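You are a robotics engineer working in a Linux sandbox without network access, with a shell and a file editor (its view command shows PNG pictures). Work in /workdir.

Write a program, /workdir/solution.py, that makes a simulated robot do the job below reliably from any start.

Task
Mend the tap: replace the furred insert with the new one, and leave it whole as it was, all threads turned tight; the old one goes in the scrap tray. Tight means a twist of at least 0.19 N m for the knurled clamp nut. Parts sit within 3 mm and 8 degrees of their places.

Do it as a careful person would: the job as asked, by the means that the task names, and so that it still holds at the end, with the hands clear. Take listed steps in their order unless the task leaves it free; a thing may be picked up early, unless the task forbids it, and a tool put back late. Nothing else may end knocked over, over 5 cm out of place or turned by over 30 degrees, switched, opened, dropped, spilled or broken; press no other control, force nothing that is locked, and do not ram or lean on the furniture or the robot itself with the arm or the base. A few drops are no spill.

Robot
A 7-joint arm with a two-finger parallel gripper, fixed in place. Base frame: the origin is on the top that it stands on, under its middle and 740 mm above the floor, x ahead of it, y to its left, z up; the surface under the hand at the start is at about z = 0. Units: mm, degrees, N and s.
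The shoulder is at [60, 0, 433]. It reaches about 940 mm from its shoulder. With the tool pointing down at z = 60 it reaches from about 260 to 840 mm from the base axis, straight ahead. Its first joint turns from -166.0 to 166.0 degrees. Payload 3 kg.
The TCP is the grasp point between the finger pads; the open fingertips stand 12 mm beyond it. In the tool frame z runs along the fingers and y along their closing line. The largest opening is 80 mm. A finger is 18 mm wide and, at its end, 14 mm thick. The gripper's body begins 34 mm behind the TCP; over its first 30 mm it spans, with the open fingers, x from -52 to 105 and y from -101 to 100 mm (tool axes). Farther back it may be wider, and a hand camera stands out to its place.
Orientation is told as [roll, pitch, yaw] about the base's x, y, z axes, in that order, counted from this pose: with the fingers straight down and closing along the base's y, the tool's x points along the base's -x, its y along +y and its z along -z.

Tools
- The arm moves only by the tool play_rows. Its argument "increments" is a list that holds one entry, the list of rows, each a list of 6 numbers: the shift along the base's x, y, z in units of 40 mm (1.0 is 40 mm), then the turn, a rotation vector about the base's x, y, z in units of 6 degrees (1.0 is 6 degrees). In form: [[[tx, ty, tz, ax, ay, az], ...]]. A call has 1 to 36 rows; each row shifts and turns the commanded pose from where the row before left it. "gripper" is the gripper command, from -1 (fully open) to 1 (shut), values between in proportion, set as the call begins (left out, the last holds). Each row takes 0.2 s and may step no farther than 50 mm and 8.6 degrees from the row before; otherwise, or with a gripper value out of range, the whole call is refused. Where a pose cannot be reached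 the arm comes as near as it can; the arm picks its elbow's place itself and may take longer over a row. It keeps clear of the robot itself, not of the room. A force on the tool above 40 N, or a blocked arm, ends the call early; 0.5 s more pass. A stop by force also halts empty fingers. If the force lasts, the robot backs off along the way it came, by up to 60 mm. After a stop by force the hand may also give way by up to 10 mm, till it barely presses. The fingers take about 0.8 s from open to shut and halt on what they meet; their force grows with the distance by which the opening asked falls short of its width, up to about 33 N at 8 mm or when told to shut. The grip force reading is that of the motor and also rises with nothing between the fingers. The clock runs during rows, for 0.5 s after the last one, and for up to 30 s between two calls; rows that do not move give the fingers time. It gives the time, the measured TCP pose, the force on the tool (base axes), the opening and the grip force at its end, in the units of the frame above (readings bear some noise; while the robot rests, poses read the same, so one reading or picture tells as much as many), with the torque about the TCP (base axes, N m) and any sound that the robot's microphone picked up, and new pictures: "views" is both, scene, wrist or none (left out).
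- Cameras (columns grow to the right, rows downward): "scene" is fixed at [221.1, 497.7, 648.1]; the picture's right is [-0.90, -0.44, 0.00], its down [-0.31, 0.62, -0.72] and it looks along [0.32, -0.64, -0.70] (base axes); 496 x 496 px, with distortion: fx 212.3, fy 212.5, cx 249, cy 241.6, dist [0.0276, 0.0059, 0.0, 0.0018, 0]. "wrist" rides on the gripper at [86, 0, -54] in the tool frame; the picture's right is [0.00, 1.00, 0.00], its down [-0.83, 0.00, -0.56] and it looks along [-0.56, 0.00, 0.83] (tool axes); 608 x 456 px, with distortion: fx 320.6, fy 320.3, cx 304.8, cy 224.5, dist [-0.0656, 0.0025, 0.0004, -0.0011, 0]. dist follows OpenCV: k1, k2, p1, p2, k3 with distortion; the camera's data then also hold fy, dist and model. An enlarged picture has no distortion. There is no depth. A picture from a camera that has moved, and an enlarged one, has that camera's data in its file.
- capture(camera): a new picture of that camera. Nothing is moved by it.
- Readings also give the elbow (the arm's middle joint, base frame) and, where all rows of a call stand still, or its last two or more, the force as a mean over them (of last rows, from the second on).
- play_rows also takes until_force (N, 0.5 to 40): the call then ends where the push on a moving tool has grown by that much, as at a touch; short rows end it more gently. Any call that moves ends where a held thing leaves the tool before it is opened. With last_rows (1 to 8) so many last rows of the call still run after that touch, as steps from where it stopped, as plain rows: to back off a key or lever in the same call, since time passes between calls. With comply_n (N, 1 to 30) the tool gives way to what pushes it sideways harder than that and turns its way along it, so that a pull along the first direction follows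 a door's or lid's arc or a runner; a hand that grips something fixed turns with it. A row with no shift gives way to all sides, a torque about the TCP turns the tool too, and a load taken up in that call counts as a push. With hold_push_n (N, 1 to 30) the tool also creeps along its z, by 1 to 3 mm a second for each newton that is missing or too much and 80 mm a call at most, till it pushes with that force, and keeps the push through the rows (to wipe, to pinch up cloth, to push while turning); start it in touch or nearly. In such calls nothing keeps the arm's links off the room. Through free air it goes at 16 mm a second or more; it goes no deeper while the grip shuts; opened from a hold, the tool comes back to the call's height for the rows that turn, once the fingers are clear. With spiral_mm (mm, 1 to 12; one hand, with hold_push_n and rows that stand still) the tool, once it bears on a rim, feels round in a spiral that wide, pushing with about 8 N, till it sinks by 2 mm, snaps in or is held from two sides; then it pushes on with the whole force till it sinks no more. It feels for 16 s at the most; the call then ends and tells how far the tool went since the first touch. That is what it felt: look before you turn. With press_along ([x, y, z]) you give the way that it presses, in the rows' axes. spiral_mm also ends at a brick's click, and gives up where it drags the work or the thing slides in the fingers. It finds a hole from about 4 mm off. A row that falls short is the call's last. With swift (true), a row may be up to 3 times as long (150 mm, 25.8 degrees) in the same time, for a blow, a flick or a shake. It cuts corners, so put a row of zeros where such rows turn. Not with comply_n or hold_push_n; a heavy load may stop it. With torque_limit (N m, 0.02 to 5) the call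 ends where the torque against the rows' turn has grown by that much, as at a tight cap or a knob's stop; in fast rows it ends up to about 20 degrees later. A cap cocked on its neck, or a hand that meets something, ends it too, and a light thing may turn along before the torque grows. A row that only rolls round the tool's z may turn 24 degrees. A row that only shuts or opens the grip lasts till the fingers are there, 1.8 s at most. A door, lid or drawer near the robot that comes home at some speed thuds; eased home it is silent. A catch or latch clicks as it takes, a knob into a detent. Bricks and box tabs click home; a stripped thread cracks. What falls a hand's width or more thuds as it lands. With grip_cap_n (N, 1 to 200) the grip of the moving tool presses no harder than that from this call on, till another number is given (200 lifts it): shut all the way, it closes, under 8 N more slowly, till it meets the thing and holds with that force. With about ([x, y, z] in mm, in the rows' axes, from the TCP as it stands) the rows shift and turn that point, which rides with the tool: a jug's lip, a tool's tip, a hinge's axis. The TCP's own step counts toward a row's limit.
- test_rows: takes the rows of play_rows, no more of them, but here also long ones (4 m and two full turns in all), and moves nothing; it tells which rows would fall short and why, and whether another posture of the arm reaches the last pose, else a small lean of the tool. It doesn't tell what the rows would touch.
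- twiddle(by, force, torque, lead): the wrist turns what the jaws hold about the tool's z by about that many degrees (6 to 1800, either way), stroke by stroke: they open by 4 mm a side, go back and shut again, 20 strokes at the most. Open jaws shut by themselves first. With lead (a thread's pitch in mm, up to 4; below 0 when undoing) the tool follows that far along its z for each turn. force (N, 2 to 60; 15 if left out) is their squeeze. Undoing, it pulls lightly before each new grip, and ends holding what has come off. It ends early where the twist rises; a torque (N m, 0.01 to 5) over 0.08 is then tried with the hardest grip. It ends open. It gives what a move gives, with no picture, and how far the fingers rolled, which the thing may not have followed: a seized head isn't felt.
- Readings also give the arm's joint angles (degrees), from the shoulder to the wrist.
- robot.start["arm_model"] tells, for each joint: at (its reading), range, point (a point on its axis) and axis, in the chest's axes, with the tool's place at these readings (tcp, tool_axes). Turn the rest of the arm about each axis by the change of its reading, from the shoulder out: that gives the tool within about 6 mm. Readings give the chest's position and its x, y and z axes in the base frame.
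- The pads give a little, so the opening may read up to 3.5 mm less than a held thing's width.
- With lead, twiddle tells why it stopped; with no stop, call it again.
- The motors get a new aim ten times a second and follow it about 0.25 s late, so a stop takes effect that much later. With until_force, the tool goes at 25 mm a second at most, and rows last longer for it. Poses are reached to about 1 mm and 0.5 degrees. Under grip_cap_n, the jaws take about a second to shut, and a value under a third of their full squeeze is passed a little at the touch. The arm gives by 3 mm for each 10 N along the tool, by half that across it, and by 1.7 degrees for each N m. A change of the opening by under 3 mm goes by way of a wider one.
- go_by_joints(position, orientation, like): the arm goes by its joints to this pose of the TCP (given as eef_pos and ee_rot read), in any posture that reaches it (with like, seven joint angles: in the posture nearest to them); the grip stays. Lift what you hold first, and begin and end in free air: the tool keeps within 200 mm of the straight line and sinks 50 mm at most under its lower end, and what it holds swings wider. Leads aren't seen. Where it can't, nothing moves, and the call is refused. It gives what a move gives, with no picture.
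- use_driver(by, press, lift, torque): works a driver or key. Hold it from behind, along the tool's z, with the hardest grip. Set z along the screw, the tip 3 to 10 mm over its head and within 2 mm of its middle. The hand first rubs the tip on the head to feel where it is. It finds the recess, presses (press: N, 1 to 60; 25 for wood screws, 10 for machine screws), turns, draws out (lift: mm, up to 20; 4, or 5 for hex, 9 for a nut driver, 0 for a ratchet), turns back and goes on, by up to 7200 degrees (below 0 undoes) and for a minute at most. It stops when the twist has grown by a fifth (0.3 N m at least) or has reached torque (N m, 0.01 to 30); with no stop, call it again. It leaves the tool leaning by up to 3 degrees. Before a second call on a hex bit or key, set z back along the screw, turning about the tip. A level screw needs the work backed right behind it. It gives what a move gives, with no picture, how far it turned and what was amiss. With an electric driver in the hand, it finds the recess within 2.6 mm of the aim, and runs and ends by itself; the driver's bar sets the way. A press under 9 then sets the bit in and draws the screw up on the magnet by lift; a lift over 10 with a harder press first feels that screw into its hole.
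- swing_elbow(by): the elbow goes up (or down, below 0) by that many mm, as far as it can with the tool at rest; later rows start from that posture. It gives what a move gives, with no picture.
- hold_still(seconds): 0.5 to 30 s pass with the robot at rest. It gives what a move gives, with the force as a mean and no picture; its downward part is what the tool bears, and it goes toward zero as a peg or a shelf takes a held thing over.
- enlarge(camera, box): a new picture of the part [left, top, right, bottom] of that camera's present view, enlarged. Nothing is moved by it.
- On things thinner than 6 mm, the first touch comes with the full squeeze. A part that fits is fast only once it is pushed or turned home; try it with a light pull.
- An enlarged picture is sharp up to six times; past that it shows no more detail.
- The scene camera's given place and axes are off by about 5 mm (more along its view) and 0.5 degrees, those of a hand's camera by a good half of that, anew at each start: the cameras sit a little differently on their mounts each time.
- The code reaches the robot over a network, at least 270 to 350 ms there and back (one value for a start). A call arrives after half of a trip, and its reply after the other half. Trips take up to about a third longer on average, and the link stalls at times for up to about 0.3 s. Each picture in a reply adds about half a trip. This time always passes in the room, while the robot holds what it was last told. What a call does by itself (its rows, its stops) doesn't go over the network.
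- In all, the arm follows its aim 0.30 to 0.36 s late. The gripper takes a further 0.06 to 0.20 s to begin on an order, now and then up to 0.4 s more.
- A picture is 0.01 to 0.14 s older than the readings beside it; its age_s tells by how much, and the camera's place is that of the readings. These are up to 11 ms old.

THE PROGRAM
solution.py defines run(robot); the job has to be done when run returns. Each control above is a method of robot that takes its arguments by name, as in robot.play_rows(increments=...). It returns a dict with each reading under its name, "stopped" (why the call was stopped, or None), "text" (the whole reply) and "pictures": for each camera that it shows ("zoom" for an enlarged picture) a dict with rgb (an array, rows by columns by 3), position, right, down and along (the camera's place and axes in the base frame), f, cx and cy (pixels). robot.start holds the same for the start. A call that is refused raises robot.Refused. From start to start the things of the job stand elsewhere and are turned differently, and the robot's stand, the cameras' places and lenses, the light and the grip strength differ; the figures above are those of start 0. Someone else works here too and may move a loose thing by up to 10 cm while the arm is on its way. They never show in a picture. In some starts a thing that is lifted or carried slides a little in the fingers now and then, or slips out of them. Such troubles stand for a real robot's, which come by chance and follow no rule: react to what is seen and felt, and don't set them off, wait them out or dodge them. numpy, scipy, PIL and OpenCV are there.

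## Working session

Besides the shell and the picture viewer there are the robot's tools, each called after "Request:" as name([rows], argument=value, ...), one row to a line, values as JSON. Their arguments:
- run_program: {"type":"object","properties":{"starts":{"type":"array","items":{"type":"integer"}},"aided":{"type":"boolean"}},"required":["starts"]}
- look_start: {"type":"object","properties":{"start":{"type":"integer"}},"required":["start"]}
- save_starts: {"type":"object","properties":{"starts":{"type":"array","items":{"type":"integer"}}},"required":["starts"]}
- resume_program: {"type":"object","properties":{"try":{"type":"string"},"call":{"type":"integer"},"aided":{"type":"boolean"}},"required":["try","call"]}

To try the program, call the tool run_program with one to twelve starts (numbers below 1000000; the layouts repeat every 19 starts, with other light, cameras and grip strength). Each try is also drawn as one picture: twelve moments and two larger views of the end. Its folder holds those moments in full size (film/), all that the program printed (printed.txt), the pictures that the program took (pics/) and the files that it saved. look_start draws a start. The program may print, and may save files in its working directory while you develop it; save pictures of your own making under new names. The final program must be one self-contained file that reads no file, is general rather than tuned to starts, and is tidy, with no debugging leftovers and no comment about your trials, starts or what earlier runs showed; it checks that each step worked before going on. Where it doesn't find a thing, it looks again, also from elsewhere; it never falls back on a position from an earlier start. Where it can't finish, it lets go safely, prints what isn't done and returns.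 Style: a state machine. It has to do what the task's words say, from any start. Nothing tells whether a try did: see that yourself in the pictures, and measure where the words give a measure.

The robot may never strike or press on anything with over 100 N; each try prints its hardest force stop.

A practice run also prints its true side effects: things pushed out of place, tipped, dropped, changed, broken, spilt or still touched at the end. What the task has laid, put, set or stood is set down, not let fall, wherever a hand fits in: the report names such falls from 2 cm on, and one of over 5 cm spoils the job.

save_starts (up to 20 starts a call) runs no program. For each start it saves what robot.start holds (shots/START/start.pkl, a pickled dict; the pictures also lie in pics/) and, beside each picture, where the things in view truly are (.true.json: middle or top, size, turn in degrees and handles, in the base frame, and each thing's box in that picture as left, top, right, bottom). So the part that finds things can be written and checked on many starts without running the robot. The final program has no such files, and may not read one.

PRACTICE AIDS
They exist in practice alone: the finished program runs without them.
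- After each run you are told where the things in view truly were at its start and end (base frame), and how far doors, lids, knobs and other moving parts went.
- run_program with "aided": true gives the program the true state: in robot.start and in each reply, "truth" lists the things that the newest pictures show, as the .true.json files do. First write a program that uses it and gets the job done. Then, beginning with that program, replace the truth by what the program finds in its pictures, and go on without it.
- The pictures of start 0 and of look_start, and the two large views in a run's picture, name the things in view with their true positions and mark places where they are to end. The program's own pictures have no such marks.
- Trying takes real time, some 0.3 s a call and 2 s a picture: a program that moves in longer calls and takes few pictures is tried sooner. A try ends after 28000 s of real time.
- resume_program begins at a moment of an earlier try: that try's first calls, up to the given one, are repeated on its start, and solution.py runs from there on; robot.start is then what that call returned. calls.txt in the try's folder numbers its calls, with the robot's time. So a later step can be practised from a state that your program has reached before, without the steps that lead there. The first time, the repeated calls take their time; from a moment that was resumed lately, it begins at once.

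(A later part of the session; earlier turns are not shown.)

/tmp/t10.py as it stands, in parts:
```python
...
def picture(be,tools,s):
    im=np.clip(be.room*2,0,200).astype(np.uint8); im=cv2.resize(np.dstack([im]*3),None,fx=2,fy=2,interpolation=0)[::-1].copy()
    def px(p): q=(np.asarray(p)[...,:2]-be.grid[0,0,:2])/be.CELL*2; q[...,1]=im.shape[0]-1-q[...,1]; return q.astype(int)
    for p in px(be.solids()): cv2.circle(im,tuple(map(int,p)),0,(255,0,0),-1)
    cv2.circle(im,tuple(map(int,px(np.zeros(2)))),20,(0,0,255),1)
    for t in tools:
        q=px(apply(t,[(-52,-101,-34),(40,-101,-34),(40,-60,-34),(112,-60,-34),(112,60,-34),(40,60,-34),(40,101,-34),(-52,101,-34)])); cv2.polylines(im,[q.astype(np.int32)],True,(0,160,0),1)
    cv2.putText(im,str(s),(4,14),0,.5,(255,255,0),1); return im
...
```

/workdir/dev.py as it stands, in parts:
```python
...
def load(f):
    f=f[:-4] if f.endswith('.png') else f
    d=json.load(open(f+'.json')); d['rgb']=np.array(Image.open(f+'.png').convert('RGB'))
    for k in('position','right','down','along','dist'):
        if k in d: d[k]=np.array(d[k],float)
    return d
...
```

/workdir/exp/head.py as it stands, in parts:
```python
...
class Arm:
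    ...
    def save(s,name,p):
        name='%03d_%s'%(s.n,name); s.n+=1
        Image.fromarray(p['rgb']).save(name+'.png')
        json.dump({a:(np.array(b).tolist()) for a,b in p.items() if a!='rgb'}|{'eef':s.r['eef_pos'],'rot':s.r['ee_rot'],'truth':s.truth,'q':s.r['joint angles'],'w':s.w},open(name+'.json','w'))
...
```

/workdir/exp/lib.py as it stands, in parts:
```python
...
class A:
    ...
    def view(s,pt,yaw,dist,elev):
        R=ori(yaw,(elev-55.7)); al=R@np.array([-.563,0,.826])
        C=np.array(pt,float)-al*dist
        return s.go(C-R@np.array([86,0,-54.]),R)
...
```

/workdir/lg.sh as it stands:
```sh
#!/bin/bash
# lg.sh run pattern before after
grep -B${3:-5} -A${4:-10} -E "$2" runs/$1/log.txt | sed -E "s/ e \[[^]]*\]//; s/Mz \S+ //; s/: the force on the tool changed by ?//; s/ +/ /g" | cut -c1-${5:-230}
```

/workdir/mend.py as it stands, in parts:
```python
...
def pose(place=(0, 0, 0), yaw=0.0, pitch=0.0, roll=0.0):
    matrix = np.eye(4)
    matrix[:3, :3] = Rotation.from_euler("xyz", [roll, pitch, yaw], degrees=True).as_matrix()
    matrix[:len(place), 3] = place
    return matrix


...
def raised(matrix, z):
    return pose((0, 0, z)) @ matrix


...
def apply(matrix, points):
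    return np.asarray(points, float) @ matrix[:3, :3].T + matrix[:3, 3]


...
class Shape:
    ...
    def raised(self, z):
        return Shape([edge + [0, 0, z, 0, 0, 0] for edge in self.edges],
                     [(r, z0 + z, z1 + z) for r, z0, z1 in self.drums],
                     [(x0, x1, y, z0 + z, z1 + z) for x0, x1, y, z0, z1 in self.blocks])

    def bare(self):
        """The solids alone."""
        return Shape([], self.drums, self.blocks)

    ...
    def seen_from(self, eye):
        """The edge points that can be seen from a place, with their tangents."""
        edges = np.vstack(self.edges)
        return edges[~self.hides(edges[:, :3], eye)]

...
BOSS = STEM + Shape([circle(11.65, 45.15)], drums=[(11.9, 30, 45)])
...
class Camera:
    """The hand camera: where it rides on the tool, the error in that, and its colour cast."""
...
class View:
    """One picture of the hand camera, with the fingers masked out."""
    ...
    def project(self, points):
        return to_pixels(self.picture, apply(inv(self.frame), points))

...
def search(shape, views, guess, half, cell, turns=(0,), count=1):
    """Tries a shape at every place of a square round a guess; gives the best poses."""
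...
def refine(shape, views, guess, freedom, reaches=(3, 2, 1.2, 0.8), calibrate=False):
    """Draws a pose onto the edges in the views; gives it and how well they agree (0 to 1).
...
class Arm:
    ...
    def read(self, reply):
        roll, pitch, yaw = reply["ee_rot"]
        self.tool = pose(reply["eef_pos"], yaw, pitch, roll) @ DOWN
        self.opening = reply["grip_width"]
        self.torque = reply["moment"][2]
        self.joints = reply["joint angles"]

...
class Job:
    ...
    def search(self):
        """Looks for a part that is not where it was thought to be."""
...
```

Request:
run_program(starts=[0,3,8,10,13,14,17,2], aided=true)

```text
start 0: the program ran to its end; ended at 486 s after 275 calls; force stops 0; side effects: ut tap worn was dropped, not set down; picture: runs/032_start0/film.png
truly, at the start (base frame, mm): new insert middle [592.0, 452.0, 14.0], turned -59.0 degrees; tap shroud middle [426.0, 253.0, 121.0], turned 45.0 degrees; heat stop ring middle [425.0, 253.0, 160.0], turned 45.0 degrees; tap lever middle [452.0, 279.0, 176.0], turned 45.0 degrees; scrap tray top [695.0, 272.0, 4.0], turned -80.0 degrees; leaflet middle [484.0, 585.0, 133.0], turned 37.0 degrees
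truly, at the end (base frame, mm): new insert middle [604.0, 487.0, 14.0], turned -128.0 degrees; tap cartridge middle [443.0, 48.0, 36.0], turned 90.0 degrees; pressure ring middle [443.0, 48.0, 28.0], turned 90.0 degrees; tap shroud middle [383.0, 128.0, 33.0], turned 59.0 degrees; heat stop ring middle [479.0, 134.0, 4.0], turned 60.0 degrees; tap lever middle [254.0, 305.0, 11.0], turned 122.0 degrees; knurled clamp nut middle [584.0, 137.0, 28.0], turned 88.0 degrees; furred insert middle [496.0, 105.0, 18.0], turned 44.0 degrees; scrap tray top [695.0, 272.0, 4.0], turned -80.0 degrees; leaflet middle [484.0, 585.0, 133.0], turned 37.0 degrees; scrap tray middle [695.0, 272.0, 13.0], turned -80.0 degrees
DROP lever tip 0 from [281. 273. 173.] -> ([254.0, 305.0, 11.0], 122.0, 7) 
DROP heat stop ring tip 0 from [476. 139. 182.] -> ([479.0, 134.0, 4.0], 60.0, 0) 
DROP shroud tip 0 from [371. 123. 244.] -> ([383.0, 128.0, 33.0], 59.0, 0) 
DROP clamp nut tip 0 from [581. 138. 167.] -> ([584.0, 137.0, 28.0], 88.0, 0) 
DROP cartridge tip 0 from [446.  48. 191.] -> ([443.0, 48.0, 36.0], 90.0, 0) [443.0, 48.0, 28.0]
DROP furred insert tip 0 from [551.  33. 167.] -> ([496.0, 105.0, 18.0], 44.0, 90) 
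DROP new insert tip 25 from [611. 408. 132.] -> ([604.0, 487.0, 14.0], -128.0, 0) 
end 485.6 calls 275 left 5

start 3: the program ran to its end; ended at 512 s after 276 calls; force stops 0; side effects: ut tap worn was dropped, not set down; picture: runs/032_start3/film.png
truly, at the start (base frame, mm): new insert middle [653.0, 414.0, 14.0], turned 62.0 degrees; tap shroud middle [355.0, 324.0, 121.0], turned 45.0 degrees; tap lever middle [381.0, 350.0, 176.0], turned 45.0 degrees; scrap tray top [553.0, 564.0, 4.0], turned 45.0 degrees
truly, at the end (base frame, mm): new insert middle [590.0, 408.0, 14.0], turned 94.0 degrees; tap cartridge middle [500.0, 192.0, 36.0], turned 31.0 degrees; pressure ring middle [500.0, 192.0, 28.0], turned 33.0 degrees; tap shroud middle [495.0, 293.0, 33.0], turned 90.0 degrees; heat stop ring middle [402.0, 222.0, 17.0], turned 11.0 degrees; tap lever middle [195.0, 385.0, 11.0], turned 120.0 degrees; knurled clamp nut middle [332.0, 152.0, 28.0], turned 91.0 degrees; furred insert middle [467.0, 97.0, 14.0], turned 30.0 degrees; scrap tray top [553.0, 564.0, 4.0], turned 45.0 degrees; scrap tray middle [553.0, 564.0, 13.0], turned 45.0 degrees; leaflet middle [357.0, 695.0, 133.0], turned 63.0 degrees
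DROP lever tip 0 from [209. 345. 127.] -> ([195.0, 385.0, 11.0], 120.0, 7) 
DROP heat stop ring tip 25 from [405. 208. 149.] -> ([402.0, 222.0, 17.0], 11.0, 90) 
DROP shroud tip 0 from [495. 284. 156.] -> ([495.0, 293.0, 33.0], 90.0, 0) 
DROP clamp nut tip 0 from [345. 148. 150.] -> ([332.0, 152.0, 28.0], 91.0, 0) 
DROP cartridge tip 0 from [495. 193. 232.] -> ([500.0, 192.0, 36.0], 31.0, 0) [500.0, 192.0, 28.0]
DROP furred insert tip 0 from [480. 103. 203.] -> ([467.0, 97.0, 14.0], 30.0, 0) 
DROP new insert tip 0 from [585. 419. 148.] -> ([590.0, 408.0, 14.0], 94.0, 0) 
end 511.6 calls 276 left 5

start 8: the program ran to its end; ended at 505 s after 273 calls; force stops 0; side effects: ut tap worn was dropped, not set down; picture: runs/032_start8/film.png
truly, at the start (base frame, mm): new insert middle [244.0, 434.0, 14.0], turned 134.0 degrees; tap shroud middle [278.0, 620.0, 121.0], turned -90.0 degrees; heat stop ring middle [278.0, 620.0, 160.0], turned -90.0 degrees; tap lever middle [278.0, 583.0, 176.0], turned -90.0 degrees; scrap tray top [308.0, 310.0, 4.0], turned -90.0 degrees
truly, at the end (base frame, mm): new insert middle [380.0, 655.0, 8.0], turned 106.0 degrees; tap cartridge middle [109.0, 643.0, 36.0], turned 4.0 degrees; pressure ring middle [109.0, 640.0, 44.0], turned 9.0 degrees; tap shroud middle [194.0, 961.0, 28.0], turned 173.0 degrees; heat stop ring middle [377.0, 553.0, 4.0], turned -30.0 degrees; tap lever middle [447.0, 692.0, 11.0], turned -15.0 degrees; knurled clamp nut middle [66.0, 538.0, 24.0], turned 83.0 degrees; furred insert middle [172.0, 442.0, 18.0], turned -125.0 degrees; scrap tray top [308.0, 310.0, 4.0], turned -90.0 degrees; leaflet middle [546.0, 257.0, 133.0], turned -110.0 degrees; scrap tray middle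 [308.0, 310.0, 13.0], turned -90.0 degrees
DROP lever tip 50 from [404. 610. 153.] -> ([447.0, 692.0, 11.0], -15.0, 176) 
DROP heat stop ring tip 0 from [387. 551. 162.] -> ([377.0, 553.0, 4.0], -30.0, 0) 
DROP shroud tip 0 from [164. 716. 195.] -> ([194.0, 961.0, 28.0], 173.0, 90) 
DROP clamp nut tip 50 from [133. 670. 214.] -> ([66.0, 538.0, 24.0], 83.0, 90) 
DROP cartridge tip 0 from [104. 640. 236.] -> ([109.0, 643.0, 36.0], 4.0, 0) [109.0, 640.0, 44.0]
DROP furred insert tip 25 from [149. 460. 129.] -> ([172.0, 442.0, 18.0], -125.0, 90) 
Setback: the fingers did not close on the new insert
DROP new insert tip 50 from [374. 475. 168.] -> ([380.0, 655.0, 8.0], 106.0, 180) 
end 504.0 calls 273 left 5

start 10: the program ran to its end; ended at 328 s after 163 calls; force stops 7, the hardest at 46 N; side effects: none; picture: runs/032_start10/film.png
truly, at the start (base frame, mm): new insert middle [512.0, 261.0, 14.0], turned -48.0 degrees; tap shroud middle [635.0, 171.0, 121.0], turned -135.0 degrees; heat stop ring middle [635.0, 171.0, 160.0], turned -135.0 degrees; tap lever middle [609.0, 145.0, 176.0], turned -135.0 degrees; scrap tray top [437.0, -69.0, 4.0], turned -135.0 degrees
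truly, at the end (base frame, mm): new insert middle [512.0, 261.0, 14.0], turned -48.0 degrees; tap cartridge middle [635.0, 172.0, 146.0], turned -134.0 degrees; tap shroud middle [460.0, 46.0, 28.0], turned 101.0 degrees; heat stop ring middle [610.0, 254.0, 12.0], turned 174.0 degrees; tap lever middle [626.0, 278.0, 11.0], turned -165.0 degrees; knurled clamp nut middle [635.0, 171.0, 117.0], turned -135.0 degrees; scrap tray top [437.0, -69.0, 4.0], turned -135.0 degrees; leaflet middle [662.0, -193.0, 133.0], turned -121.0 degrees
DROP lever tip 0 from [639. 341. 134.] -> ([626.0, 278.0, 11.0], -165.0, 176) 
DROP heat stop ring tip 25 from [461. 147. 173.] -> ([610.0, 254.0, 12.0], 174.0, 31) 
Setback: the shroud slipped from the fingers
Setback: stopped in row 28: the force on the tool passed its limit at 44 N (the readings are from after the stop); the commanded pose is now the measured one
Setback: stopped in row 7: the force on the tool passed its limit at 40 N (the readings are from after the stop); the commanded pose is now the measured one
Setback: stopped in row 7: the force on the tool passed its limit at 40 N (the readings are from after the stop); the commanded pose is now the measured one
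Setback: stopped in row 27: the force on the tool passed its limit at 46 N (the readings are from after the stop); the commanded pose is now the measured one
Setback: stopped in row 7: the force on the tool passed its limit at 40 N (the readings are from after the stop); the commanded pose is now the measured one
Setback: stopped in row 7: the force on the tool passed its limit at 40 N (the readings are from after the stop); the commanded pose is now the measured one
Setback: stopped in row 7: the force on the tool passed its limit at 40 N (the readings are from after the stop); the commanded pose is now the measured one
Not done: take off the shroud; take off the clamp nut; take off the cartridge; scrap the furred insert; fit the new insert; fit the cartridge; fit the clamp nut; fit the shroud; fit the heat stop ring; fit the lever
end 327.8 calls 163 left 10

start 13: the program ran to its end; ended at 527 s after 263 calls; force stops 0; side effects: ut tap worn was dropped, not set down; picture: runs/032_start13/film.png
truly, at the start (base frame, mm): new insert middle [103.0, 402.0, 14.0], turned 95.0 degrees; tap shroud middle [178.0, 620.0, 121.0], turned -90.0 degrees; tap lever middle [178.0, 583.0, 176.0], turned -90.0 degrees; scrap tray top [208.0, 310.0, 4.0], turned -90.0 degrees; leaflet middle [433.0, 353.0, 133.0], turned -92.0 degrees; scrap tray middle [208.0, 310.0, 13.0], turned -90.0 degrees
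truly, at the end (base frame, mm): new insert middle [25.0, 457.0, 14.0], turned 30.0 degrees; tap cartridge middle [-4.0, 682.0, 36.0], turned -57.0 degrees; pressure ring middle [-3.0, 682.0, 28.0], turned -57.0 degrees; tap shroud middle [50.0, 823.0, 28.0], turned 172.0 degrees; heat stop ring middle [-27.0, 806.0, 4.0], turned 33.0 degrees; tap lever middle [92.0, 767.0, 11.0], turned 98.0 degrees; knurled clamp nut middle [-3.0, 560.0, 28.0], turned 0.0 degrees; furred insert middle [251.0, 451.0, 18.0], turned -174.0 degrees; scrap tray top [208.0, 310.0, 4.0], turned -90.0 degrees; scrap tray middle [208.0, 310.0, 13.0], turned -90.0 degrees
DROP lever tip 50 from [ 32. 683. 121.] -> ([92.0, 767.0, 11.0], 98.0, 176) 
DROP heat stop ring tip 50 from [ 18. 625. 189.] -> ([-27.0, 806.0, 4.0], 33.0, 180) 
DROP shroud tip 25 from [ 33. 579. 207.] -> ([50.0, 823.0, 28.0], 172.0, 90) 
DROP clamp nut tip 50 from [  3. 550. 165.] -> ([-3.0, 560.0, 28.0], 0.0, 0) 
DROP cartridge tip 0 from [-12. 685. 208.] -> ([-4.0, 682.0, 36.0], -57.0, 0) [-3.0, 682.0, 28.0]
DROP furred insert tip 25 from [274. 459. 173.] -> ([251.0, 451.0, 18.0], -174.0, 90) 
DROP new insert tip 0 from [ 33. 460. 117.] -> ([25.0, 457.0, 14.0], 30.0, 0) 
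end 525.8 calls 263 left 5

start 14: the program ran to its end; ended at 209 s after 112 calls; force stops 0; side effects: none; picture: runs/032_start14/film.png
truly, at the start (base frame, mm): new insert middle [587.0, 35.0, 14.0], turned 165.0 degrees; tap shroud middle [480.0, 178.0, 121.0], turned 0.0 degrees; tap lever middle [517.0, 178.0, 176.0], turned 0.0 degrees; scrap tray top [790.0, 208.0, 4.0], turned 0.0 degrees
truly, at the end (base frame, mm): new insert middle [587.0, 35.0, 14.0], turned 165.0 degrees; tap cartridge middle [481.0, 178.0, 146.0], turned 0.0 degrees; pressure ring middle [480.0, 178.0, 138.0], turned 0.0 degrees; tap shroud middle [348.0, 139.0, 28.0], turned -83.0 degrees; heat stop ring middle [430.0, 69.0, 4.0], turned -80.0 degrees; tap lever middle [362.0, 307.0, 11.0], turned 90.0 degrees; knurled clamp nut middle [480.0, 178.0, 117.0], turned 0.0 degrees; scrap tray top [790.0, 208.0, 4.0], turned 0.0 degrees
DROP lever tip 0 from [366. 274. 128.] -> ([362.0, 307.0, 11.0], 90.0, 7) 
DROP heat stop ring tip 25 from [426.  63. 203.] -> ([430.0, 69.0, 4.0], -80.0, 180) 
Setback: a pose was out of reach
Setback: a pose was out of reach
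Setback: a pose was out of reach
Setback: a pose was out of reach
Setback: a pose was out of reach
Setback: a pose was out of reach
Setback: a pose was out of reach
Setback: a pose was out of reach
Not done: take off the shroud; take off the clamp nut; take off the cartridge; scrap the furred insert; fit the new insert; fit the cartridge; fit the clamp nut; fit the shroud; fit the heat stop ring; fit the lever
Setback: a pose was out of reach
end 209.3 calls 112 left 10

start 17: the program ran to its end; ended at 593 s after 302 calls; force stops 0; side effects: ut tap stop on the floor; picture: runs/032_start17/film.png
truly, at the start (base frame, mm): new insert middle [526.0, -332.0, 14.0], turned -122.0 degrees; tap shroud middle [454.0, -423.0, 121.0], turned 135.0 degrees; heat stop ring middle [454.0, -423.0, 160.0], turned 135.0 degrees; tap lever middle [428.0, -397.0, 176.0], turned 135.0 degrees; scrap tray top [380.0, -192.0, 4.0], turned 148.0 degrees; leaflet middle [48.0, -472.0, 133.0], turned 141.0 degrees
truly, at the end (base frame, mm): new insert middle [505.0, -333.0, 14.0], turned 13.0 degrees; tap cartridge middle [598.0, -97.0, 18.0], turned 163.0 degrees; pressure ring middle [596.0, -104.0, 18.0], turned 163.0 degrees; tap shroud middle [274.0, -357.0, 33.0], turned 86.0 degrees; heat stop ring middle [1611.0, -421.0, -724.0], turned 7.0 degrees; tap lever middle [412.0, -531.0, 11.0], turned 113.0 degrees; knurled clamp nut middle [682.0, -275.0, 24.0], turned -164.0 degrees; furred insert middle [719.0, -366.0, 18.0], turned -54.0 degrees; scrap tray top [380.0, -192.0, 4.0], turned 148.0 degrees; scrap tray middle [380.0, -192.0, 13.0], turned 148.0 degrees
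Setback: the hand met something on its way to the lever
DROP lever tip 0 from [ 458. -568.  178.] -> ([412.0, -531.0, 11.0], 113.0, 7) 
DROP heat stop ring tip 50 from [ 638. -343.  180.] -> ([1611.0, -421.0, -724.0], 7.0, 90) 
DROP shroud tip 25 from [ 263. -343.  162.] -> ([274.0, -357.0, 33.0], 86.0, 0) 
Setback: the clamp nut was not seen on the tap
DROP clamp nut tip 50 from [ 683. -282.  235.] -> ([682.0, -275.0, 24.0], -164.0, 90) 
DROP cartridge tip 50 from [ 564. -177.  168.] -> ([598.0, -97.0, 18.0], 163.0, 90) [596.0, -104.0, 18.0]
DROP furred insert tip 50 from [ 623. -388.  136.] -> ([719.0, -366.0, 18.0], -54.0, 90) 
DROP new insert tip 25 from [ 593. -357.  116.] -> ([505.0, -333.0, 14.0], 13.0, 0) 
end 592.5 calls 302 left 5

start 2: the program ran to its end; ended at 520 s after 277 calls; force stops 0; side effects: ut tap worn was dropped, not set down; picture: runs/032_start2/film.png
truly, at the start (base frame, mm): new insert middle [335.0, 77.0, 14.0], turned -111.0 degrees; tap shroud middle [570.0, -78.0, 121.0], turned 180.0 degrees; heat stop ring middle [570.0, -78.0, 160.0], turned -180.0 degrees; tap lever middle [533.0, -78.0, 176.0], turned 180.0 degrees; scrap tray top [260.0, -108.0, 4.0], turned 180.0 degrees
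truly, at the end (base frame, mm): new insert middle [403.0, 89.0, 18.0], turned 92.0 degrees; tap cartridge middle [505.0, 39.0, 18.0], turned 155.0 degrees; pressure ring middle [507.0, 44.0, 18.0], turned 150.0 degrees; tap shroud middle [698.0, -29.0, 33.0], turned 120.0 degrees; heat stop ring middle [691.0, -141.0, 4.0], turned -48.0 degrees; tap lever middle [546.0, 17.0, 11.0], turned -180.0 degrees; knurled clamp nut middle [661.0, 103.0, 28.0], turned -88.0 degrees; furred insert middle [368.0, 5.0, 14.0], turned 117.0 degrees; scrap tray top [260.0, -108.0, 4.0], turned 180.0 degrees; scrap tray middle [260.0, -108.0, 13.0], turned 180.0 degrees
DROP lever tip 25 from [574.  77. 154.] -> ([546.0, 19.0, 11.0], 175.0, 176) 
DROP heat stop ring tip 25 from [ 709. -133.  124.] -> ([691.0, -141.0, 4.0], -48.0, 180) 
DROP shroud tip 0 from [710. -28. 213.] -> ([698.0, -29.0, 33.0], 120.0, 0) 
DROP clamp nut tip 25 from [680.  77. 241.] -> ([661.0, 103.0, 28.0], -88.0, 0) 
DROP cartridge tip 25 from [575. 152. 159.] -> ([505.0, 39.0, 18.0], 155.0, 89) [507.0, 44.0, 18.0]
DROP furred insert tip 0 from [379.   2. 141.] -> ([368.0, 5.0, 14.0], 117.0, 0) 
DROP new insert tip 25 from [410. 107. 209.] -> ([403.0, 89.0, 18.0], 92.0, 90) 
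end 519.6 calls 277 left 5
```

```bash
cd /workdir && f(){ ls runs/032_start$1/*near_$2*.png | sed -n ${3}p; }; python3 - <<'E'
import glob
from PIL import Image, ImageDraw
def f(s,n,i): 
    l=sorted(glob.glob(f'/workdir/runs/032_start{s}/*near_{n}*.png')); return l[i] if l else None
fs=[f(17,'cartridge',0),f(17,'cartridge',1),f(2,'cartridge',2),f(8,'cartridge',0),f(17,'nut',0),f(17,'nut',1),f(17,'nut',2),f(0,'furred',0),f(0,'furred',1),f(2,'new',0),f(2,'new',2),f(14,'ring',0),f(0,'ring',0),f(3,'ring',0),f(2,'lever',0),f(2,'shroud',0)]
fs=[x for x in fs if x]
W,H=380,285
m=Image.new('RGB',(W*4,H*((len(fs)+3)//4)))
for i,x in enumerate(fs):
    im=Image.open(x).resize((W,H)); ImageDraw.Draw(im).text((2,2),x[18:],fill='red'); m.paste(im,(i%4*W,i//4*H))
m.save('/workdir/pics/m.png')
E
./lg.sh 032_start14 'out of reach$' 2 0 330 | head -14;  ./lg.sh 032_start17 'met something' 9 0 220; ./lg.sh 032_start8 'did not close' 10 0 200 | grep -E 'locate|grasp pose|gripper'
```

```text
== back_off shroud tries 1
105 n11 {'until_f': 15} t 199.7 p [379.8, 199.7, 292.8] r [13.7, -21.0, -17.4] F [-0.4, -0.3, 0.3] w 80.3 f 0.2 j 163 6 -123 144 164 -17 -109 ['out of reach, approached as far as the arm can: row 2 (row 2: joint 1, 5 at its end (1 is at the shoulder); short by 5.0 mm and 0.0 degrees)']
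!! Setback a pose was out of reach
== back_off shroud tries 2
106 n11 {'until_f': 15} t 201.1 p [381.1, 200.1, 296.0] r [13.2, -20.9, -17.3] F [-0.2, -0.3, 0.2] w 80.3 f 0.1 j 163 6 -123 143 163 -18 -109 ['out of reach, approached as far as the arm can: row 2 (row 2: joint 1, 5 at its end (1 is at the shoulder); short by 6.0 mm and 0.0 degrees)']
!! Setback a pose was out of reach
== back_off shroud tries 3
107 n11 {'until_f': 15} t 202.5 p [381.9, 201.2, 300.3] r [13.2, -20.9, -17.3] F [-0.1, 0.4, 0.1] w 80.3 f 0.1 j 165 6 -125 143 165 -19 -111 ['out of reach, approached as far as the arm can: row 2 (row 2: joint 1, 5 at its end (1 is at the shoulder); short by 6.0 mm and 0.0 degrees)']
!! Setback a pose was out of reach
== back_off shroud tries 4
108 n11 {'until_f': 15} t 203.9 p [382.3, 202.4, 303.4] r [13.1, -21.4, -17.2] F [0.2, -0.5, -0.5] w 80.3 f 0.1 j 165 7 -124 142 165 -20 -110 ['out of reach, approached as far as the arm can: row 2 (row 2: joint 1, 5 at its end (1 is at the shoulder); short by 6.0 mm and 0.0 degrees)']
!! Setback a pose was out of reach
== back_off shroud tries 5
109 n11 {'until_f': 15} t 205.3 p [384.0, 203.1, 306.7] r [12.6, -21.3, -17.0] F [0.0, 0.4, 0.5] w 80.3 f 0.0 j 164 6 -124 142 164 -21 -110 ['out of reach, approached as far as the arm can: row 2 (row 2: joint 1, 5 at its end (1 is at the shoulder); short by 6.0 mm and 0.0 degrees)']
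30 pic 012_look_leverz
 locate lever guess (453.3 -422.7 164.5 y135.0 t3.0) -> (440.5 -430.5 164.5 y135.1 t3.0) [0.64, 0.66] TRUE [428.0, -397.0, 176.0] y135.0 t3
== grasp lever tries 0
 grasp pose (439.9 -430.0 179.0 y-44.9 t3.0) twist 4 room -8
 grasp pose (439.9 -430.0 179.0 y-44.9 t3.0) twist 4 room -8
33 n4 {'gripper': -0.58} t 61.6 p [440.2, -430.4, 221.0] r [0.0, -2.8, -45.0] F [-0.7, -1.1, -0.4] w 62.8 f 0.1 j -56 22 7 124 -5 31 -0 
34 n5 t 63.6 p [438.5, -431.0, 205.0] r [0.0, -2.8, -45.0] F [-0.4, 0.6, 0.0] w 62.8 f 0.0 j -56 24 7 124 -5 29 -0 
35 n3 t 65.2 p [440.4, -430.6, 205.2] r [0.0, -2.8, -45.0] F [-0.5, -0.1, -0.4] w 62.8 f 0.1 j -56 24 7 124 -5 30 -0 
36 n8 {'until_f': 10} t 67.3 p [442.1, -429.9, 199.4] r [0.6, -3.3, -44.9] F [0.1, -0.2, 2.4] w 62.8 f 0.1 j -56 25 7 124 -4 28 -1 STOP stopped in row 6
!! Setback the hand met something on its way to the lever
231 n36 {'gripper': -1.0} t 431.1 p [244.7, 432.6, 88.2] r [-0.1, -0.1, 60.2] F [0.5, 0.3, 0.6] w 79.4 f 0.1 j 68 32 -1 139 2 10 6 
 locate new insert guess (244.7 434.1 0.0 y0.0 t0.0) -> (244.3 433.9 0.0 y-45.9 t0.0) [0.98, 0.29] TRUE [244.0, 434.0, 14.0] y134.0 t0
 grasp pose (244.3 433.9 24.5 y59.1 t0.0) twist -8 room 9
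234 n4 {'gripper': -0.49} t 434.2 p [243.3, 434.4, 65.6] r [-0.1, -0.1, 59.3] F [0.0, 0.5, 0.5] w 59.5 f 0.1 j 68 36 -1 137 2 8 6 
237 n1 {'gripper': 1.0} t 440.1 p [244.5, 434.4, 25.0] r [-0.1, -0.1, 59.3] F [0.7, -0.4, 0.3] w 0.0 f 24.4 j 68 43 -0 133 2 4 6 
238 n1 {'gripper': -0.49} t 441.6 p [244.5, 434.4, 25.0] r [-0.1, -0.1, 59.3] F [-0.1, -0.8, 0.1] w 59.6 f 0.0 j 68 43 -0 133 2 4 6 
```

View /workdir/pics/m.png

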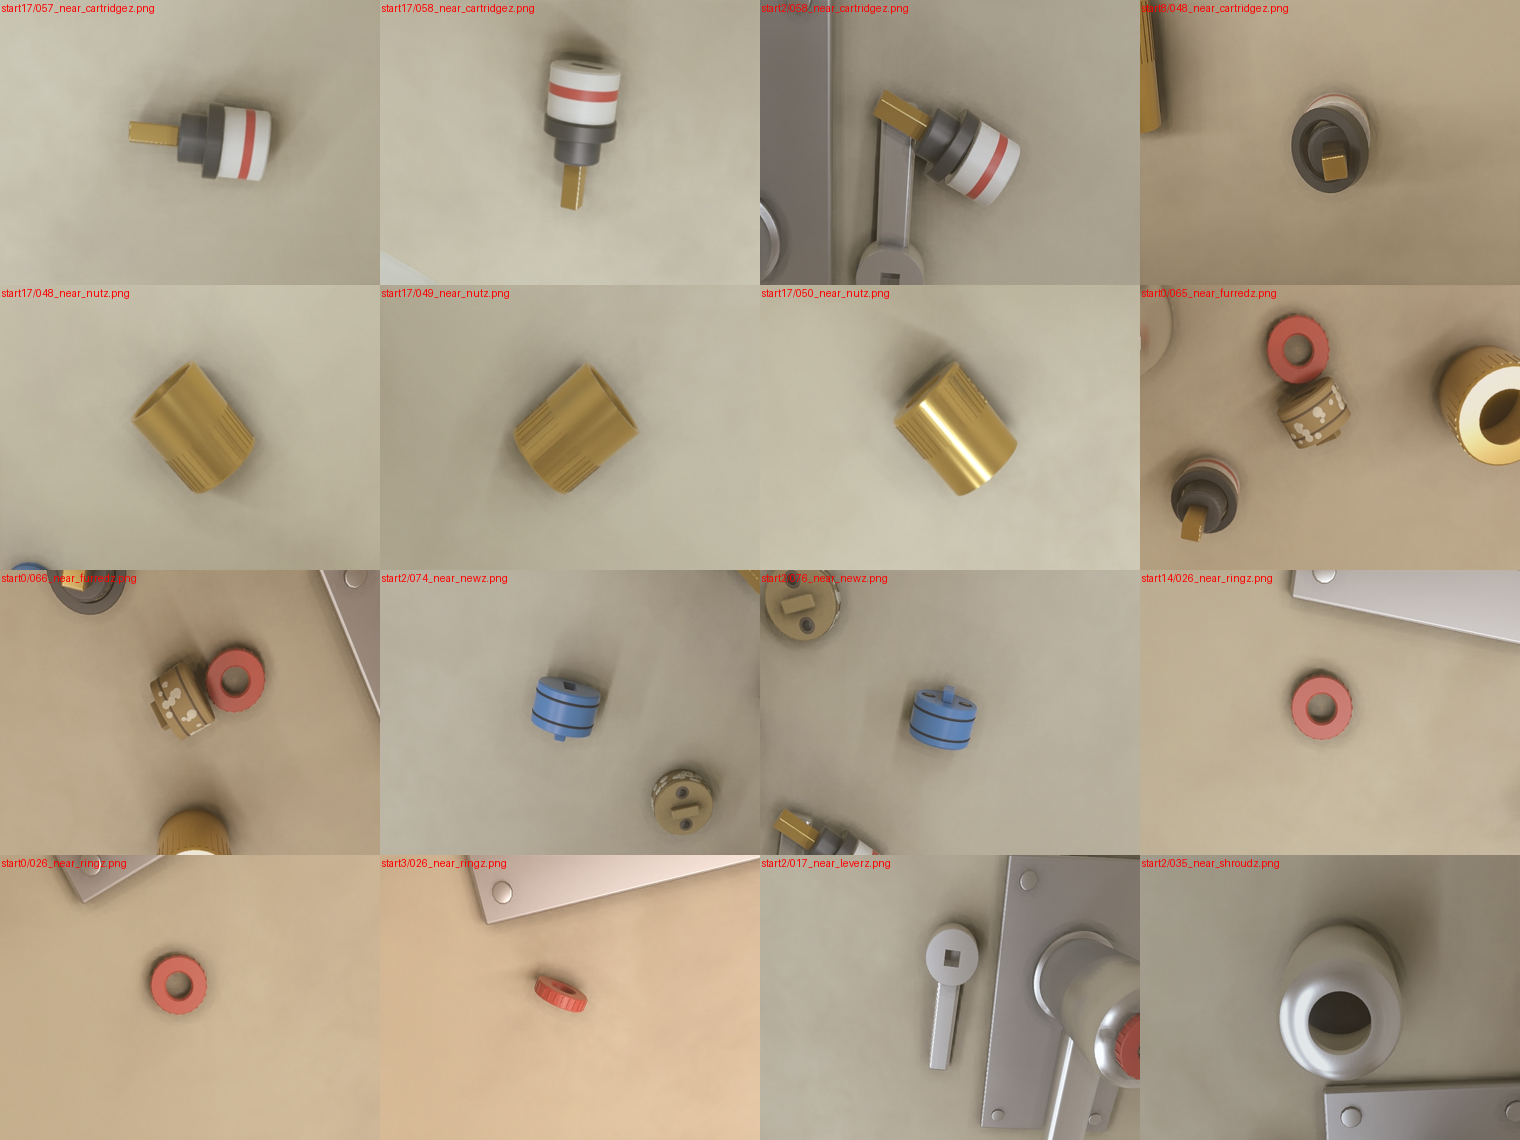

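```bash
cd /workdir && cat > ld.py <<'E'
import json, glob, pickle, numpy as np, cv2
from PIL import Image, ImageDraw
import mend as M
np.set_printoptions(precision=2, suppress=True, linewidth=170)
def pic(f):
    d = json.load(open(f[:-4] + '.json')); d['rgb'] = np.array(Image.open(f).convert('RGB')); return d
def camera(run):
    d = pic(sorted(glob.glob(f'/workdir/runs/{run}/000_*.png'))[0]); r = d['rot']
    return M.Camera(d, M.pose(d['eef'], r[2], r[1], r[0]) @ M.DOWN)
def views(run, files, cam=None):
    cam = cam or camera(run); ps = [pic(f) for f in files]
    cam.error = np.array(ps[0]['err'])
    return [M.View(cam, p, p['w']) for p in ps]
def files(run, pat): return sorted(glob.glob(f'/workdir/runs/{run}/[0-9]*{pat}*.png'))
def draw(view, shape, placed):
    im = Image.fromarray(view.picture['rgb']); d = ImageDraw.Draw(im)
    e = shape.seen_from(M.apply(M.inv(placed), view.eye))
    for x, y in view.project(M.apply(placed, e[:, :3])): d.ellipse([x-1, y-1, x+1, y+1], fill='lime')
    return im
def sheet(ims, cols=4, W=456, H=342):
    m = Image.new('RGB', (W*cols, H*((len(ims)+cols-1)//cols)))
    for i, im in enumerate(ims): m.paste(im.resize((W, H)), (i % cols*W, i//cols*H))
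    m.save('/workdir/pics/m.png')
E
cat > /tmp/t20.py <<'E'
import sys; sys.path.insert(0,'/workdir')
from ld import *
import re
ims=[]
for run in sorted(x.split('/')[-1] for x in glob.glob('/workdir/runs/03[02]_*')):
    fs = files(run,'find_axis')[:4]
    if not fs: continue
    log=open(f'/workdir/runs/{run}/log.txt').read()
    m=re.search(r'tap \((\S+) (\S+) \S+ y(\S+)',log); tap=M.pose((float(m[1]),float(m[2])),float(m[3]))
    sh=M.NUT+M.BOSS.raised(21).bare(); out=[]
    for reaches in ((3,2,1.2,.8,.6),(5,4,3,2,1.2,.8,.6)):
        vs=views(run,fs); e0=vs[0].camera.error.copy()
        p,a=M.refine(sh,vs,M.raised(tap,89),[2,2,0,0,0,0],reaches,True)
        out.append('%.2f %s %s'%(a,p[:2,3],vs[0].camera.error))
    print(run,'not seen' in log,e0,' | '.join(out))
    if 'not seen' in log: ims+= [draw(v,sh,p) for v in vs[:2]]
sheet(ims[:6],3)
E
python3 /tmp/t20.py
```

```text
030_start34 False [-1.88  0.89 -2.6   0.25 -0.27 -0.32] 0.94 [569.9  -78.22] [-2.3   0.12 -2.19  0.18 -0.28 -0.31] | 0.94 [569.9  -78.22] [-2.3   0.12 -2.19  0.18 -0.28 -0.31]
030_start35 True [ 3.65 -0.99 -3.11 -0.15 -0.08  0.06] 0.93 [  72.14 -620.07] [ 2.77 -2.11 -2.83 -0.21 -0.07  0.13] | 0.93 [  72.14 -620.07] [ 2.77 -2.11 -2.83 -0.21 -0.07  0.13]
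030_start50 False [ 0.27 -2.69  3.1  -0.06 -0.13  0.09] 0.92 [ 418.68 -458.04] [-0.26 -3.42  4.13 -0.07 -0.14  0.09] | 0.92 [ 418.68 -458.04] [-0.26 -3.42  4.13 -0.07 -0.14  0.09]
030_start51 False [ 0.2   2.31 -3.5  -0.36  0.39  0.36] 0.94 [177.54 620.18] [-0.06  1.91 -2.3  -0.33  0.37  0.38] | 0.93 [177.54 620.18] [-0.06  1.91 -2.3  -0.33  0.37  0.38]
030_start52 False [-2.4  -0.23  6.57  0.01  0.11  0.01] 0.90 [480.01 177.59] [-2.2  -0.25  7.53  0.08  0.06 -0.02] | 0.90 [480.01 177.59] [-2.2  -0.25  7.53  0.08  0.06 -0.02]
030_start56 False [-0.58  0.18  3.   -0.41 -0.08  0.08] 0.93 [570.05 -78.34] [-1.34 -0.44  3.53 -0.38 -0.05  0.14] | 0.93 [570.05 -78.34] [-1.34 -0.44  3.53 -0.38 -0.05  0.14]
030_start58 False [ 2.07  1.37 -5.14  0.1   0.21  0.22] 0.91 [ 382.84 -493.57] [ 1.82  0.79 -4.57  0.09  0.19  0.23] | 0.91 [ 382.84 -493.57] [ 1.82  0.79 -4.57  0.09  0.19  0.23]
030_start59 True [ 0.51 -1.17 -3.93  0.06  0.36  0.3 ] 0.93 [569.99 -78.2 ] [-0.07 -2.39 -3.28 -0.01  0.36  0.33] | 0.93 [569.99 -78.2 ] [-0.07 -2.39 -3.28 -0.01  0.36  0.33]
030_start61 False [ 2.15 -1.9   2.62 -0.25  0.37 -0.16] 0.94 [ 418.62 -458.3 ] [ 1.55 -2.63  3.86 -0.27  0.37 -0.13] | 0.94 [ 418.62 -458.3 ] [ 1.55 -2.63  3.86 -0.27  0.37 -0.13]
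030_start63 False [2.47 0.69 3.97 0.01 0.07 0.18] 0.92 [ 454.41 -423.11] [ 2.17 -0.27  4.14 -0.06  0.05  0.18] | 0.92 [ 454.41 -423.11] [ 2.17 -0.27  4.14 -0.06  0.05  0.18]
030_start64 False [-3.54  0.18  1.65  0.35 -0.03  0.02] 0.91 [423.24 383.51] [-3.48 -0.36  2.45  0.35 -0.07 -0.01] | 0.91 [423.24 383.51] [-3.48 -0.36  2.45  0.35 -0.07 -0.01]
030_start68 False [ 0.8  -0.19 -1.42 -0.16  0.15  0.24] 0.90 [142.58 465.53] [ 0.61 -0.39 -0.88 -0.18  0.13  0.24] | 0.90 [142.58 465.53] [ 0.61 -0.39 -0.88 -0.18  0.12  0.24]
032_start0 False [ 1.25  3.6  -2.66 -0.34  0.21 -0.17] 0.93 [425.84 253.19] [ 0.81  3.14 -2.44 -0.33  0.22 -0.17] | 0.93 [425.84 253.19] [ 0.81  3.14 -2.44 -0.33  0.22 -0.17]
032_start13 False [ 0.83  1.23 -5.44 -0.15 -0.13  0.48] 0.92 [177.84 619.94] [ 0.24  0.21 -4.69 -0.17 -0.11  0.53] | 0.92 [177.84 619.94] [ 0.24  0.21 -4.69 -0.17 -0.11  0.53]
032_start17 True [ 2.77 -0.13 -0.13  0.05 -0.15  0.15] 0.93 [ 453.68 -422.64] [ 1.88 -1.2   0.17  0.01 -0.15  0.22] | 0.93 [ 453.68 -422.64] [ 1.88 -1.2   0.17  0.01 -0.15  0.22]
032_start2 False [ 0.11  0.   -3.21  0.   -0.09 -0.17] 0.93 [569.91 -77.85] [-0.44 -0.75 -2.68 -0.06 -0.08 -0.12] | 0.93 [569.91 -77.85] [-0.44 -0.76 -2.68 -0.06 -0.08 -0.12]
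032_start3 False [ 1.78  3.09 -2.56 -0.3   0.36 -0.05] 0.92 [354.77 323.52] [ 1.26  2.55 -1.75 -0.32  0.39  0.  ] | 0.92 [354.77 323.52] [ 1.26  2.55 -1.75 -0.32  0.39  0.  ]
032_start8 False [ 1.5   4.41 -2.28  0.18  0.18 -0.04] 0.92 [278.2  620.14] [ 1.26  3.32 -1.73  0.13  0.18 -0.04] | 0.92 [278.2  620.14] [ 1.26  3.32 -1.73  0.13  0.18 -0.04]
```

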